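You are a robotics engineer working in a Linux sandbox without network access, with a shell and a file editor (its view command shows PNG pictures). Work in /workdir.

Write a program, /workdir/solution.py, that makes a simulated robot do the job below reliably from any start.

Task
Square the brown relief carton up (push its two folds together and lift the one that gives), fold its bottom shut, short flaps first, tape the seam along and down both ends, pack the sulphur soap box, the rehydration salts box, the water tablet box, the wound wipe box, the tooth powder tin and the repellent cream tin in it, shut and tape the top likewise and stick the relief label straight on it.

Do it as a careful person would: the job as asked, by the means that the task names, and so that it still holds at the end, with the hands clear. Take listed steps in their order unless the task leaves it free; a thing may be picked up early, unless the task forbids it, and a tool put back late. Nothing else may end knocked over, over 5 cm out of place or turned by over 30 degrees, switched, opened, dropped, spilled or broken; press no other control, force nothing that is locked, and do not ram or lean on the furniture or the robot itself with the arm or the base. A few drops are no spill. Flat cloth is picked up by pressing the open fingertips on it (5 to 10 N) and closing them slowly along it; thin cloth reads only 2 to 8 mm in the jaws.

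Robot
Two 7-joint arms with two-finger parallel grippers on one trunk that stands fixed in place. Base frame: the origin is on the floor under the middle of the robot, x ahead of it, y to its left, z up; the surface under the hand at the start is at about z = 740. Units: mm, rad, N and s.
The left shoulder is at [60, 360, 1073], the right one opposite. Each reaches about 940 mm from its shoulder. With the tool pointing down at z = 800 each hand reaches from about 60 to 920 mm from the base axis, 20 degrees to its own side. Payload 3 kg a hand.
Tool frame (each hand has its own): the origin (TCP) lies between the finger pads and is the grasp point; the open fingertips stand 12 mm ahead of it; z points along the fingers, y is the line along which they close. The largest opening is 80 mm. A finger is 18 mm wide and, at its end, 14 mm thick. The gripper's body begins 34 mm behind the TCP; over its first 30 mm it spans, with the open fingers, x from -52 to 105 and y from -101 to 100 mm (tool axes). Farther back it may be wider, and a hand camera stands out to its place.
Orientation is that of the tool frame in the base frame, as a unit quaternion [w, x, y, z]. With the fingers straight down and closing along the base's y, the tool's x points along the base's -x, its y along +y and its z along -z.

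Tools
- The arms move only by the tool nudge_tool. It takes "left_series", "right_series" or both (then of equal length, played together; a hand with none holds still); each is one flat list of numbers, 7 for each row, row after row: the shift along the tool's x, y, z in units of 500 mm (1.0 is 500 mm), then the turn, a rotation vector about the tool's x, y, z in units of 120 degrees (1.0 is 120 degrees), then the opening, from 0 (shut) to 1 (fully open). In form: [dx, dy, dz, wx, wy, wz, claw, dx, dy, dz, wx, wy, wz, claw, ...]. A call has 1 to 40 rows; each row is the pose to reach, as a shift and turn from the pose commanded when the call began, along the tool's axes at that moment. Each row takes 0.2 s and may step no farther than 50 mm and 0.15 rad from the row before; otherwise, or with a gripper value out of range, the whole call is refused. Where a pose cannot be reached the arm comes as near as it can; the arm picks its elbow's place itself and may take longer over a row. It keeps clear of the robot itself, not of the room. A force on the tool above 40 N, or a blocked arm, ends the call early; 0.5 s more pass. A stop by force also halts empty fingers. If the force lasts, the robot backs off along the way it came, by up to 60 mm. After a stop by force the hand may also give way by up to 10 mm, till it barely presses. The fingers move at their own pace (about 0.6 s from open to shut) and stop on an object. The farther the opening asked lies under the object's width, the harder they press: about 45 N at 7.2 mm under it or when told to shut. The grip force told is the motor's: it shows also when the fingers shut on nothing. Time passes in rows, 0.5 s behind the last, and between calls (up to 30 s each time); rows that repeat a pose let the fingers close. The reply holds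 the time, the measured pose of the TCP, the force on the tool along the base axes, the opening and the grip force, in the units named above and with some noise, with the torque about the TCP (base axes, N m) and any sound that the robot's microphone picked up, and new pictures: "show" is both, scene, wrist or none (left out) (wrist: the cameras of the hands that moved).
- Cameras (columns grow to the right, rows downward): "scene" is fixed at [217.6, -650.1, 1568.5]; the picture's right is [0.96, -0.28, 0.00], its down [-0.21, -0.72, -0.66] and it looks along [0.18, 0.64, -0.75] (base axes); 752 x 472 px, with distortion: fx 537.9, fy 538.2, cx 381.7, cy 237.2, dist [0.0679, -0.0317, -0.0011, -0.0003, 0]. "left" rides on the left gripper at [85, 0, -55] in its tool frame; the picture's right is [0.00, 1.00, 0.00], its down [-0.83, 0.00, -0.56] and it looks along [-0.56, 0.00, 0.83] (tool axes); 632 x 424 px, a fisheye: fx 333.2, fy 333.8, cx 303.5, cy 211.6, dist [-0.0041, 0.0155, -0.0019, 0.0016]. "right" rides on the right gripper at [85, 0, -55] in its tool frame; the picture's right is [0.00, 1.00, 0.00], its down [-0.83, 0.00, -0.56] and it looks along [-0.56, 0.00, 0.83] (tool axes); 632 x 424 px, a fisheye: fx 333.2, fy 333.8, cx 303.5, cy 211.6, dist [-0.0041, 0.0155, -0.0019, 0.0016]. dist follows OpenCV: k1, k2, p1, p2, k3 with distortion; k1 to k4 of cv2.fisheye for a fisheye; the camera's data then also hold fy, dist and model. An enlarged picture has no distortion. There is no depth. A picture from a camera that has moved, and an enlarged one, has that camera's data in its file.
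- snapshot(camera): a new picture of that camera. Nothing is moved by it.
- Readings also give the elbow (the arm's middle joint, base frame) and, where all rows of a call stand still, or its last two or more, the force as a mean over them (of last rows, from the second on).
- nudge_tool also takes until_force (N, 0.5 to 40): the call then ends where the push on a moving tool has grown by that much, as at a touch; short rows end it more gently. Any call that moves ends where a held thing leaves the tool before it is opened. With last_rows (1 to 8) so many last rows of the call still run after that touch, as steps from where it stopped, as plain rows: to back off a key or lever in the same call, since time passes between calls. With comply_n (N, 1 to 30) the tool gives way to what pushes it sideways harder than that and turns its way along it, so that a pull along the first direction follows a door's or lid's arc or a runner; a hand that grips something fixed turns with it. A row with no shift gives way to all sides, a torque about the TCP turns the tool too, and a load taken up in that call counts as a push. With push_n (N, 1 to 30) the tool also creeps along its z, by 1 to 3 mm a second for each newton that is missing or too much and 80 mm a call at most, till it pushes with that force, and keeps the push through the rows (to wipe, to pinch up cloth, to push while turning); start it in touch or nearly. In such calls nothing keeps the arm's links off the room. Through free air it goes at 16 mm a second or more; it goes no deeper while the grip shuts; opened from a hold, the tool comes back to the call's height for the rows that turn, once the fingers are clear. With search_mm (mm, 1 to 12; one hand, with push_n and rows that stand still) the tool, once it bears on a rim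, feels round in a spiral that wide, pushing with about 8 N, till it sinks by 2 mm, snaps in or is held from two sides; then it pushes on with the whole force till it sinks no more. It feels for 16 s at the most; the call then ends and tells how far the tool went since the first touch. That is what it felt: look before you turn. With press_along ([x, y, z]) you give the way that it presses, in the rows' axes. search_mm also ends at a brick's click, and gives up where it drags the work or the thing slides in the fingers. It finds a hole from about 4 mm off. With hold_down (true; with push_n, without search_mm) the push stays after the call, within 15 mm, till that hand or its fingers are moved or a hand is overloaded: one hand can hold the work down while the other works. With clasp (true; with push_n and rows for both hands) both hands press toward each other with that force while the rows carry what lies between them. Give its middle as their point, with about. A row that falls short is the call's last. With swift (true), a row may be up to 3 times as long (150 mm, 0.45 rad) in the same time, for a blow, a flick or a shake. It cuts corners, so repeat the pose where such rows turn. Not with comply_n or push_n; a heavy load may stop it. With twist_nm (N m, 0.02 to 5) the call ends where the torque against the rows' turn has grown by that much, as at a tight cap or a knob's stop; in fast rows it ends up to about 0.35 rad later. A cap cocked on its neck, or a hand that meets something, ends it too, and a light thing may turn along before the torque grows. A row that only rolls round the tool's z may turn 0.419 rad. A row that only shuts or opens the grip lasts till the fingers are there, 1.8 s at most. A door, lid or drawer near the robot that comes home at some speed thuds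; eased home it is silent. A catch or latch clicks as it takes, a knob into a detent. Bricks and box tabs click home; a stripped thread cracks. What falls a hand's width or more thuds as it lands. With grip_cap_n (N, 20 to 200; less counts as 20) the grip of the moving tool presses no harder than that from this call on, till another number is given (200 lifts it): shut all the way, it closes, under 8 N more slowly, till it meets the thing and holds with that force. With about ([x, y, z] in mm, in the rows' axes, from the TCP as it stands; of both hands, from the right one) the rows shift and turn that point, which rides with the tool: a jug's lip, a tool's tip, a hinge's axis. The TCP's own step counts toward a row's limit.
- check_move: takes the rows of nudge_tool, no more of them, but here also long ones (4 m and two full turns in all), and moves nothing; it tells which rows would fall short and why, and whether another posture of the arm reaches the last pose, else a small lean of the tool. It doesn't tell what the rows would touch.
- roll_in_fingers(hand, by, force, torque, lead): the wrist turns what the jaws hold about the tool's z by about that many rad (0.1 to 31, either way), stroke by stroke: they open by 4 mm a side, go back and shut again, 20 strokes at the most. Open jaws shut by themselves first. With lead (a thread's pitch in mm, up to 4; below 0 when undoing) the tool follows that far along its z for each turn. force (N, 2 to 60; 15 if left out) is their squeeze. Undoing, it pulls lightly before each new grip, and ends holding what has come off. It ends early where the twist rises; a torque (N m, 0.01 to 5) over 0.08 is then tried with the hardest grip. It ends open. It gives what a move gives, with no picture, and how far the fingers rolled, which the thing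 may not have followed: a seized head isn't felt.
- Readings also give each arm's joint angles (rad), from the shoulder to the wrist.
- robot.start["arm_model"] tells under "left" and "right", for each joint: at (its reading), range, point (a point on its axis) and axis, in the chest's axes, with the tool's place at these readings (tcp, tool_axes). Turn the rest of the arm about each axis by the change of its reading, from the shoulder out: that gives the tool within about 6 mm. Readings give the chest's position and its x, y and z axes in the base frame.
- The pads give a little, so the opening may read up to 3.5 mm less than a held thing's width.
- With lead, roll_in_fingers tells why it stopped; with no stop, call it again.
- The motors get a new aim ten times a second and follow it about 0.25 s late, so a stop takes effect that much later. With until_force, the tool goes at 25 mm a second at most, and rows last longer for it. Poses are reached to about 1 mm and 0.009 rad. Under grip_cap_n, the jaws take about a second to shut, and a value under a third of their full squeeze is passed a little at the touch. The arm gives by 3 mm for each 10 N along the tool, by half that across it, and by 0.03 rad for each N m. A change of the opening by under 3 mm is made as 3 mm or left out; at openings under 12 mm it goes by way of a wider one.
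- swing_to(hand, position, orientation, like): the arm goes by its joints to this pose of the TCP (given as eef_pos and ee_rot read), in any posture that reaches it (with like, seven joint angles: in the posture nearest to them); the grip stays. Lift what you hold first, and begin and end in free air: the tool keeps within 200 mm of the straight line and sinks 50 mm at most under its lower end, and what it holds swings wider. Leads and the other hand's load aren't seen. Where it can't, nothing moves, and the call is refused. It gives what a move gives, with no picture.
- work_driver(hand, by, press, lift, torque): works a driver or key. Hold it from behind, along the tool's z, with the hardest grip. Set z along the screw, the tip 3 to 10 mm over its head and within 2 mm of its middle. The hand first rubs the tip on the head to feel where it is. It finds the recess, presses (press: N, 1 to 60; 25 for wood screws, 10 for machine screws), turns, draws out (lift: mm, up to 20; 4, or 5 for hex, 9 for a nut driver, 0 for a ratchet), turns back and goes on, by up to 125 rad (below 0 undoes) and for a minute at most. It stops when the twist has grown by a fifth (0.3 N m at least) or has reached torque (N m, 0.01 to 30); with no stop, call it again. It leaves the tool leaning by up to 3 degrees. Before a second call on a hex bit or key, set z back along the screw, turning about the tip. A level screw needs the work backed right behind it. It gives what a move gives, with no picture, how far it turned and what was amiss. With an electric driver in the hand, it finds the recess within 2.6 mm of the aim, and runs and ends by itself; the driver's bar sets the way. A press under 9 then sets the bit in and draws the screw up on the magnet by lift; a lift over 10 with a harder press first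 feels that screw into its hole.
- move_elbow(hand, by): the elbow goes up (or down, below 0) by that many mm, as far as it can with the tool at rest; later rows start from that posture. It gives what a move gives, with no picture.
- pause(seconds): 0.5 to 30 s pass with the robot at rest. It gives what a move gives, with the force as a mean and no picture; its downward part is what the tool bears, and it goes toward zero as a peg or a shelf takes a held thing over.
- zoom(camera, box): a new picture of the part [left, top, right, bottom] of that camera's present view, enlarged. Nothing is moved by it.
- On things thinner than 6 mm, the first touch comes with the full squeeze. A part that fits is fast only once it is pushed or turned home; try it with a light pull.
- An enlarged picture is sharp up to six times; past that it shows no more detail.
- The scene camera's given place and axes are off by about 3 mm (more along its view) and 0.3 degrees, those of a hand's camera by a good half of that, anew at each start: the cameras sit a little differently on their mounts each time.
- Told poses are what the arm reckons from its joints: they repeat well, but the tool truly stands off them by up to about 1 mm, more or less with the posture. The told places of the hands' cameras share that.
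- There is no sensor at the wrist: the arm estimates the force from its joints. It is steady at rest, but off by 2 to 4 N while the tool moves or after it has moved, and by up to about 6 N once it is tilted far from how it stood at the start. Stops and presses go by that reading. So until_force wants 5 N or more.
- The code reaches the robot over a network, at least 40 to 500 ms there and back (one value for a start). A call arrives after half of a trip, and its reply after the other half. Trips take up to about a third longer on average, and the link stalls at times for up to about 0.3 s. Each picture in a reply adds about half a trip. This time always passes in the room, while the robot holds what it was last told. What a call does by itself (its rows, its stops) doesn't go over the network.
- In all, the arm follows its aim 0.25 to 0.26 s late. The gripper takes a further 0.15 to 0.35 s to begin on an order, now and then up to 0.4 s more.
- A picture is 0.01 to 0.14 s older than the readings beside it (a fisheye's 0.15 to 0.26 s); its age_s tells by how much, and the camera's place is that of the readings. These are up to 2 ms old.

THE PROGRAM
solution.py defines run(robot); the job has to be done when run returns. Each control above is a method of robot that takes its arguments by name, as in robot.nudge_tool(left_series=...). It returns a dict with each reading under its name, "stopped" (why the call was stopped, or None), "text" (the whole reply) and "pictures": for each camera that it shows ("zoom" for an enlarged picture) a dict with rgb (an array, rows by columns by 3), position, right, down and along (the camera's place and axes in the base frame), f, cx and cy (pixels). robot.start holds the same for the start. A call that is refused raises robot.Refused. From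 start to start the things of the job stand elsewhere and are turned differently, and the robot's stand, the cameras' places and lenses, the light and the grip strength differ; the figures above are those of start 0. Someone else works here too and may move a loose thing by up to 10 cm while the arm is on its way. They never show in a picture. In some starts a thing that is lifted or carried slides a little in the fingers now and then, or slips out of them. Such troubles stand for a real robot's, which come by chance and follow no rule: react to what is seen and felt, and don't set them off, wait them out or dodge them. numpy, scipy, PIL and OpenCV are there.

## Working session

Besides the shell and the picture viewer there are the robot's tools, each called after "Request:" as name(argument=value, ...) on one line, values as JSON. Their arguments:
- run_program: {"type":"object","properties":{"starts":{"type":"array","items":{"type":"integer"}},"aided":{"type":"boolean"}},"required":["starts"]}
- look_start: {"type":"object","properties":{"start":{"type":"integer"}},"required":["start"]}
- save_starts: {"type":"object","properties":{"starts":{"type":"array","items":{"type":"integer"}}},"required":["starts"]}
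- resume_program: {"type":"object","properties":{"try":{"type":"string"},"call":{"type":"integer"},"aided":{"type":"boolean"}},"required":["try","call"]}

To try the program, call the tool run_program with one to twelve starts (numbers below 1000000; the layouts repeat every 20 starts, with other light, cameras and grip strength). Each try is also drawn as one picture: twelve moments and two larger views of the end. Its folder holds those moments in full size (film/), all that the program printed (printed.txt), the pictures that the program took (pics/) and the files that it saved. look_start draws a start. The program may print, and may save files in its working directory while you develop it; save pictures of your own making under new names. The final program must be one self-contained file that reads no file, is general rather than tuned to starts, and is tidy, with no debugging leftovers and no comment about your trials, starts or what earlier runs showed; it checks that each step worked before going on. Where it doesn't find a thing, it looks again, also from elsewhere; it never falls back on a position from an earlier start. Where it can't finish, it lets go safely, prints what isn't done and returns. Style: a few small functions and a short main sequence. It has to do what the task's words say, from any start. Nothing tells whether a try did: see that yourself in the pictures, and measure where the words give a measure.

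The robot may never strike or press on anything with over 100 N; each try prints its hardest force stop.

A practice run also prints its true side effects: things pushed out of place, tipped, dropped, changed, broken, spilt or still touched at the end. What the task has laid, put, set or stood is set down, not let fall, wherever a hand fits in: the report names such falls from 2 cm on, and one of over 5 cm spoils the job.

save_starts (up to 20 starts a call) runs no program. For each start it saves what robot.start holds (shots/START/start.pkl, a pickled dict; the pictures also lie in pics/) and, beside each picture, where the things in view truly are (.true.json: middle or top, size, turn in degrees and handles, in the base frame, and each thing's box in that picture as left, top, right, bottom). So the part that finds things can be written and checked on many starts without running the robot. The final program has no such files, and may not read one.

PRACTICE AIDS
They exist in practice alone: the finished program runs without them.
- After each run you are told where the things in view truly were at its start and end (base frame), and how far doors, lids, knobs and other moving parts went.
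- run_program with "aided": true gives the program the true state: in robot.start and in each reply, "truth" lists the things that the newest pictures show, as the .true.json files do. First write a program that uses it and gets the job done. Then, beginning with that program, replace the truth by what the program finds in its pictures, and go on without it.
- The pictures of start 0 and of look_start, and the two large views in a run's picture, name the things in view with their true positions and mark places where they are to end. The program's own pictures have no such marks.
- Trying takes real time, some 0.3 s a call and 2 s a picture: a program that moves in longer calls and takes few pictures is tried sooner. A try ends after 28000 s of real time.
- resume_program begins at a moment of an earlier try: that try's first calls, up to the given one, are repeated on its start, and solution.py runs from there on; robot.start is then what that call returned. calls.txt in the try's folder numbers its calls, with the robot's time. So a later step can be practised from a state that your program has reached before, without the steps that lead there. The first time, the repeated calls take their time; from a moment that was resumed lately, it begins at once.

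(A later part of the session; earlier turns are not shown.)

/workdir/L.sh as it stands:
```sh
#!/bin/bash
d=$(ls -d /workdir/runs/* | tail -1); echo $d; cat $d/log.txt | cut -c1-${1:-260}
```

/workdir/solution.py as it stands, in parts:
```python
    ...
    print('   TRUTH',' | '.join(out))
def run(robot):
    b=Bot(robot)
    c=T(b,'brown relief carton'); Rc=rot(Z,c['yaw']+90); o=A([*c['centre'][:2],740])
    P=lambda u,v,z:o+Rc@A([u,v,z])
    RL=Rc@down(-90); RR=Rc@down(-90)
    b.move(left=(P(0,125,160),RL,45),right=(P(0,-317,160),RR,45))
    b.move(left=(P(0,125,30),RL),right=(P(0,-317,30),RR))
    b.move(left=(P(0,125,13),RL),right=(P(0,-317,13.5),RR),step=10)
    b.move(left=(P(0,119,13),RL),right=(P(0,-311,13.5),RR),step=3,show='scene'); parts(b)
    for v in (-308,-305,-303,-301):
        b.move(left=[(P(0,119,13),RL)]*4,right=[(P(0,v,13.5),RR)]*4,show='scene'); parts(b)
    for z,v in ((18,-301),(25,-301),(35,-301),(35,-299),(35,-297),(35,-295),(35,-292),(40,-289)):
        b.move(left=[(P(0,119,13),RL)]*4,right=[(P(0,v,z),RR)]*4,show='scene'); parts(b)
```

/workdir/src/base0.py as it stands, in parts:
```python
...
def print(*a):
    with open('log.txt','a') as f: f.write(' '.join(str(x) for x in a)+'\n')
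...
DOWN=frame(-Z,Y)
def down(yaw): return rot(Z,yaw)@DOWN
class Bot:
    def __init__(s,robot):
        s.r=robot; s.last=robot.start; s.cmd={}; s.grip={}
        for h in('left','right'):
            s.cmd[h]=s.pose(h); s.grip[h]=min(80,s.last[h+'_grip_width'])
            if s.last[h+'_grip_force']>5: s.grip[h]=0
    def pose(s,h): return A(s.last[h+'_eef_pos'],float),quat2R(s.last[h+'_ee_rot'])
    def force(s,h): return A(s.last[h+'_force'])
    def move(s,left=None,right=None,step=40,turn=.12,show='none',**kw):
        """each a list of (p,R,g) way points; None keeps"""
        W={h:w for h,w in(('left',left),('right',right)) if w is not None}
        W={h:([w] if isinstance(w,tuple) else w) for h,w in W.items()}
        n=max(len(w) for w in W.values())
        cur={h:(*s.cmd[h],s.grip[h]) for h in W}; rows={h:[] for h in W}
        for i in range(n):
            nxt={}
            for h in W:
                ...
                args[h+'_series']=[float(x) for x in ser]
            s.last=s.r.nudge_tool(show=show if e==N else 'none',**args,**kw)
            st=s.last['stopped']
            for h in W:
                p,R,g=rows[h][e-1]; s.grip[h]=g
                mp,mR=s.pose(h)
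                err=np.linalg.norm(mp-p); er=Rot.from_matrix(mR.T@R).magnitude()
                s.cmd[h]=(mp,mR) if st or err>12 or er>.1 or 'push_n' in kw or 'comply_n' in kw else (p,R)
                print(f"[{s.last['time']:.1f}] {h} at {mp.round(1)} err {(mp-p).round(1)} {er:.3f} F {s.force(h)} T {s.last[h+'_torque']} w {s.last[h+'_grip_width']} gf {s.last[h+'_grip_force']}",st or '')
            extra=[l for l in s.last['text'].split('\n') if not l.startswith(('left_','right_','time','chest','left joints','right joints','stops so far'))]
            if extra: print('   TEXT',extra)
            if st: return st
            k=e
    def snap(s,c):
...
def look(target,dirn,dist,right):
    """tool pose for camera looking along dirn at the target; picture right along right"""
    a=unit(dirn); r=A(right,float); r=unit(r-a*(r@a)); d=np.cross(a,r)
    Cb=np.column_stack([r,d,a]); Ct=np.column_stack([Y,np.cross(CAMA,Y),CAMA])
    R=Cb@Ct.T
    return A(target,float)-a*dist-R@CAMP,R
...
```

Request:
run_program(starts=[4], aided=true)

```text
start 4: the program ran to its end; ended at 22 s after 16 calls; force stops 14, the hardest at 54 N; side effects: relief carton is still touched; relief carton left is still touched; relief gun is still touched; picture: runs/006_start4/film.png
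truly, at the start (base frame, mm): brown relief carton middle [419.0, -103.0, 742.0], turned -78.0 degrees; sulphur soap box middle [507.0, 180.0, 754.0], turned 135.0 degrees; brown relief carton inside top [380.0, -111.0, 838.0], turned -78.0 degrees; rehydration salts box middle [381.0, 215.0, 756.0], turned 175.0 degrees; water tablet box middle [541.0, 299.0, 752.0], turned 54.0 degrees; wound wipe box middle [458.0, 77.0, 755.0], turned 129.0 degrees; tooth powder tin middle [673.0, 247.0, 757.0], turned -121.0 degrees; repellent cream tin middle [759.0, 245.0, 754.0], turned -87.0 degrees; relief label middle [639.0, 122.0, 815.0], turned -83.0 degrees; brown relief carton back top flap middle [549.0, -270.0, 752.0], turned to 0.0 degrees (shut 90.0, open 0.0); brown relief carton right top flap middle [548.0, -286.0, 745.0], turned to -0.0 degrees (shut 90.0, open 0.0); brown relief carton back wall middle [457.0, -289.0, 752.0], turned to 178.0 degrees (shut 90.0, open 0.0); brown relief carton right wall middle [460.0, -304.0, 745.0], turned to 2.0 degrees (shut 90.0, open 0.0); brown relief carton front top flap middle [511.0, -84.0, 742.0], turned to 0.0 degrees (shut 90.0, open 0.0); brown relief carton left top flap middle [504.0, -70.0, 749.0], turned to 0.0 degrees (shut 90.0, open 0.0); red tape gun middle [579.0, -460.0, 769.0], turned -22.0 degrees
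truly, at the end (base frame, mm): brown relief carton middle [416.0, -101.0, 742.0], turned -80.0 degrees; sulphur soap box middle [507.0, 180.0, 754.0], turned 135.0 degrees; brown relief carton inside top [377.0, -108.0, 838.0], turned -80.0 degrees; rehydration salts box middle [381.0, 215.0, 756.0], turned 175.0 degrees; water tablet box middle [541.0, 299.0, 752.0], turned 54.0 degrees; wound wipe box middle [458.0, 77.0, 755.0], turned 129.0 degrees; tooth powder tin middle [673.0, 247.0, 757.0], turned -121.0 degrees; repellent cream tin middle [759.0, 245.0, 754.0], turned -87.0 degrees; relief label middle [639.0, 122.0, 815.0], turned -83.0 degrees; brown relief carton left wall middle [413.0, -87.0, 749.0], turned to 2.0 degrees (shut 90.0, open 0.0); brown relief carton back wall middle [448.0, -289.0, 752.0], turned to 178.0 degrees (shut 90.0, open 0.0); brown relief carton right top flap middle [539.0, -288.0, 745.0], turned to -0.0 degrees (shut 90.0, open 0.0); brown relief carton back top flap middle [540.0, -273.0, 752.0], turned to 0.0 degrees (shut 90.0, open 0.0); red tape gun middle [590.0, -420.0, 777.0], turned -10.0 degrees; brown relief carton left bottom flap middle [325.0, -102.0, 749.0], turned to 0.0 degrees (shut 90.0, open 0.0); brown relief carton left top flap middle [502.0, -71.0, 749.0], turned to 0.0 degrees (shut 90.0, open 0.0)
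truly, parts that move: brown relief carton back top flap turns from 90 (shut) to 0 (open) degrees: 0 at the start, 0 to 0 on the way, 0 at the end; brown relief carton right top flap turns from 90 (shut) to 0 (open) degrees: -0 at the start, -0 to -0 on the way, -0 at the end; brown relief carton back wall turns from 90 (shut) to 0 (open) degrees: 178 at the start, 178 to 178 on the way, 178 at the end; brown relief carton right wall turns from 90 (shut) to 0 (open) degrees: 2 at the start, 2 to 2 on the way, 2 at the end; brown relief carton front top flap turns from 90 (shut) to 0 (open) degrees: 0 at the start, 0 to 0 on the way, 0 at the end; brown relief carton left top flap turns from 90 (shut) to 0 (open) degrees: 0 at the start, 0 to 0 on the way, 0 at the end; brown relief carton left wall turns from 90 (shut) to 0 (open) degrees: 2 at the start, 2 to 2 on the way, 2 at the end; brown relief carton left bottom flap turns from 90 (shut) to 0 (open) degrees: 0 at the start, 0 to 0 on the way, 0 at the end
```

```bash
cd /workdir; ./L.sh 200 | tail -42
```

```text
[9.7] right at [ 490.9 -415.5  788.9] err [  8.5 -14.2  35.4] 0.037 F [ 0.7 -0.3  3.3] T [-0.29, 0.26, 0.21] w 45.0 gf 0.5 stopped in row 2 (right hand): the force on the tool passed its limit at 46 N
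   TEXT ['stopped in row 2 (right hand): the force on the tool passed its limit at 46 N (the readings are from after the stop); the commanded pose is now the measured one']
   TRUTH C [419.0, -103.0, 742.0] yaw -78.0 tilt 0 | in [380.0, -111.0, 838.0] -78.0 | lw 2 | kw 178 | ltf 0 | lbf 0 | ftf 0 | fbf 0
[10.7] left at [394.6  15.1 761.7] err [0.3 1.7 8.7] 0.009 F [ 0.3 -0.5 -0.4] T [-0.1, -0.17, -0.08] w 45.0 gf 0.1 stopped in row 2 (right hand): the force on the tool passed its limit at 43 N (the re
[10.7] right at [ 492.5 -413.5  789. ] err [ 10.5 -14.1  35.5] 0.035 F [-1.2  0.8  4.8] T [-0.25, 0.24, 0.22] w 45.3 gf 0.7 stopped in row 2 (right hand): the force on the tool passed its limit at 43 
   TEXT ['stopped in row 2 (right hand): the force on the tool passed its limit at 43 N (the readings are from after the stop); the commanded pose is now the measured one']
   TRUTH C [419.0, -103.0, 742.0] yaw -78.0 tilt 0 | in [380.0, -111.0, 838.0] -78.0 | lw 2 | kw 178 | ltf 0 | lbf 0 | ftf 0 | fbf 0
[11.9] left at [394.5  14.8 759.8] err [0.2 1.4 6.8] 0.007 F [-0.3 -0.7 -0.9] T [-0.09, -0.09, -0.09] w 45.0 gf 0.1 stopped in row 2 (right hand): the force on the tool passed its limit at 49 N (the r
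[11.9] right at [ 493.7 -412.4  788.9] err [ 12.1 -15.   35.4] 0.029 F [0.5 0.6 3.2] T [-0.37, 0.48, 0.06] w 45.3 gf 0.3 stopped in row 2 (right hand): the force on the tool passed its limit at 49 N (
   TEXT ['stopped in row 2 (right hand): the force on the tool passed its limit at 49 N (the readings are from after the stop); the commanded pose is now the measured one']
   TRUTH C [419.0, -103.0, 742.0] yaw -78.0 tilt 0 | in [380.0, -111.0, 838.0] -78.0 | lw 2 | kw 178 | ltf 0 | lbf 0 | ftf 0 | fbf 0
[13.0] left at [395.1  14.7 757.7] err [0.8 1.3 4.7] 0.007 F [-0.2 -1.   0.1] T [-0.14, -0.12, 0.24] w 45.0 gf 0.1 stopped in row 2 (right hand): the force on the tool passed its limit at 45 N (the re
[13.0] right at [ 494.7 -412.7  789.5] err [ 13.1 -15.3  31.5] 0.031 F [0.  0.3 5. ] T [-0.4, 0.31, 0.03] w 45.3 gf 0.6 stopped in row 2 (right hand): the force on the tool passed its limit at 45 N (t
   TEXT ['stopped in row 2 (right hand): the force on the tool passed its limit at 45 N (the readings are from after the stop); the commanded pose is now the measured one']
   TRUTH C [419.0, -103.0, 742.0] yaw -78.0 tilt 0 | in [380.0, -111.0, 838.0] -78.0 | lw 2 | kw 178 | ltf 0 | lbf 0 | ftf 0 | fbf 0
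[14.0] left at [395.1  13.5 755.9] err [0.8 0.1 2.9] 0.007 F [-0.2 -0.4 -0.5] T [-0.13, -0.1, -0.21] w 45.0 gf 0.0 stopped in row 2 (right hand): the force on the tool passed its limit at 41 N (the re
[14.0] right at [ 493.  -408.   789.5] err [ 11.4 -10.6  24.5] 0.024 F [-0.4 -0.3  4.6] T [-0.13, 0.41, 0.1] w 45.3 gf 0.1 stopped in row 2 (right hand): the force on the tool passed its limit at 41 N
   TEXT ['stopped in row 2 (right hand): the force on the tool passed its limit at 41 N (the readings are from after the stop); the commanded pose is now the measured one']
   TRUTH C [419.0, -103.0, 742.0] yaw -79.0 tilt 0 | in [380.0, -111.0, 839.0] -79.0 | lw 2 | rw 2 | kw 178 | lbf 0 | ltf 0 | rtf -0
[15.2] left at [393.7  15.8 754.4] err [-0.6  2.4  1.4] 0.007 F [-0.8 -1.4 -0.7] T [0.15, -0.11, 0.07] w 45.0 gf 0.0 stopped in row 3 (right hand): the force on the tool passed its limit at 40 N (the 
[15.2] right at [ 490.9 -404.9  789.2] err [ 9.3 -7.5 14.2] 0.021 F [ 0.3 -2.1  4.2] T [-0.02, 0.35, -0.06] w 45.3 gf 0.4 stopped in row 3 (right hand): the force on the tool passed its limit at 40 N 
   TEXT ['stopped in row 3 (right hand): the force on the tool passed its limit at 40 N (the readings are from after the stop); the commanded pose is now the measured one']
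   TRUTH C [418.0, -101.0, 742.0] yaw -79.0 tilt 0 | in [379.0, -109.0, 838.0] -79.0 | lw 2 | rw 2 | kw 178 | lbf 0 | rtf -0 | ltf 0
[16.4] left at [394.2  15.7 753.8] err [-0.1  2.3  0.8] 0.011 F [-0.6 -0.9 -1.2] T [0.04, -0.1, -0.01] w 45.0 gf 0.0 stopped in row 3 (right hand): the force on the tool passed its limit at 40 N (the 
[16.4] right at [ 489.3 -402.8  789.6] err [ 8.1 -7.3 14.6] 0.021 F [ 0.1 -0.3  4.4] T [-0.23, 0.29, -0.07] w 45.0 gf 0.2 stopped in row 3 (right hand): the force on the tool passed its limit at 40 N 
   TEXT ['stopped in row 3 (right hand): the force on the tool passed its limit at 40 N (the readings are from after the stop); the commanded pose is now the measured one']
   TRUTH C [417.0, -102.0, 742.0] yaw -79.0 tilt 0 | in [378.0, -109.0, 838.0] -79.0 | lw 2 | rw 2 | kw 178 | rtf -0 | lbf 0 | ltf 0
[17.6] left at [394.1  15.7 753.4] err [-0.2  2.3  0.4] 0.006 F [-0.6 -0.8 -0.3] T [-0.02, -0.2, -0.04] w 45.0 gf 0.0 stopped in row 3 (right hand): the force on the tool passed its limit at 42 N (the
[17.6] right at [ 489.3 -400.6  789.7] err [ 8.6 -7.1 14.7] 0.020 F [1.6 0.6 2.6] T [-0.29, 0.32, 0.05] w 45.0 gf 0.2 stopped in row 3 (right hand): the force on the tool passed its limit at 42 N (the
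   TEXT ['stopped in row 3 (right hand): the force on the tool passed its limit at 42 N (the readings are from after the stop); the commanded pose is now the measured one']
   TRUTH C [416.0, -102.0, 742.0] yaw -80.0 tilt 0 | in [377.0, -109.0, 838.0] -80.0 | lw 2 | rw 2 | kw 178 | rtf -0 | lbf 0 | ltf 0
[18.8] left at [394.2  15.8 753.4] err [-0.1  2.4  0.4] 0.011 F [-0.8 -0.3 -0.9] T [-0.07, -0.08, -0.14] w 45.0 gf 0.5 stopped in row 3 (right hand): the force on the tool passed its limit at 42 N (th
[18.8] right at [ 488.7 -398.8  788.9] err [ 8.4 -7.2 13.9] 0.021 F [-1.2 -0.5  3. ] T [-0.14, 0.04, 0.04] w 45.3 gf 0.2 stopped in row 3 (right hand): the force on the tool passed its limit at 42 N (
   TEXT ['stopped in row 3 (right hand): the force on the tool passed its limit at 42 N (the readings are from after the stop); the commanded pose is now the measured one']
   TRUTH C [416.0, -102.0, 742.0] yaw -80.0 tilt 0 | in [377.0, -109.0, 838.0] -80.0 | lw 2 | rw 2 | kw 178 | rtf -0 | lbf 0 | ltf 0
[20.1] left at [393.9  16.6 753.5] err [-0.4  3.2  0.5] 0.008 F [-1.1  0.2 -0.1] T [0.02, -0.03, -0.01] w 45.0 gf 0.4 stopped in row 3 (right hand): the force on the tool passed its limit at 40 N (the
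[20.1] right at [ 487.9 -393.8  788.7] err [ 8.2 -5.2 13.7] 0.021 F [-0.2 -1.2  5.8] T [-0.13, 0.35, 0.01] w 45.6 gf 0.5 stopped in row 3 (right hand): the force on the tool passed its limit at 40 N (
   TEXT ['stopped in row 3 (right hand): the force on the tool passed its limit at 40 N (the readings are from after the stop); the commanded pose is now the measured one']
   TRUTH C [416.0, -101.0, 742.0] yaw -80.0 tilt 0 | in [377.0, -108.0, 838.0] -80.0 | lw 2 | rw 2 | kw 178 | rtf -0 | lbf 0 | ktf 0
[21.6] left at [394.4  16.4 753.4] err [0.1 3.  0.4] 0.006 F [-1.3  8.9  4.3] T [-0.09, 0.04, -0.23] w 44.7 gf 0.1 
[21.6] right at [ 483.9 -387.1  788.3] err [ 4.8 -1.4  8.3] 0.012 F [ 8.6 -8.2 20.7] T [-0.39, 0.69, 0.58] w 44.1 gf 0.0 
   TRUTH C [416.0, -101.0, 742.0] yaw -80.0 tilt 0 | in [377.0, -108.0, 838.0] -80.0 | lw 2 | kw 178 | rtf -0 | ktf 0 | lbf 0 | ltf 0
```

```bash
cd /workdir; python3 - <<'EOF'
s=open('src/base0.py').read()
s=s.replace("            if st: return st\n","            if st and not any(x in kw for x in('until_force','twist_nm')) and not soft: raise Halt(st)\n            if st: return st\n")
s=s.replace("show='none',**kw)","show='none',soft=False,**kw)").replace("class Bot:","class Halt(Exception): pass\nclass Bot:")
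s=s.replace("'stops so far'))","'stops so far','stopped in'))").replace(",st or '')",",(st or '')[:90])")
s+='''
def run(robot):
    b=Bot(robot)
    try: main(b)
    except Halt as e:
        print('HALT',e); r=robot.snapshot(camera='scene')
'''
open('src/base0.py','w').write(s)
EOF
cat > src/e1.py <<'EOF'
def main(b):
    tr={t['name']:t for t in b.r.start['truth']}
    b.move(left=([450,250,1100],DOWN),right=([450,-250,1100],DOWN))
    b.move(left=look([430,220,740],-Z,480,Y),right=look([430,-330,740],-Z,480,Y),show='both')
    tr.update({t['name']:t for t in b.last['truth']})
    json.dump(tr,open('truth.json','w'))
EOF
cat src/base0.py src/e1.py > solution.py
```

```text
(no output)
```

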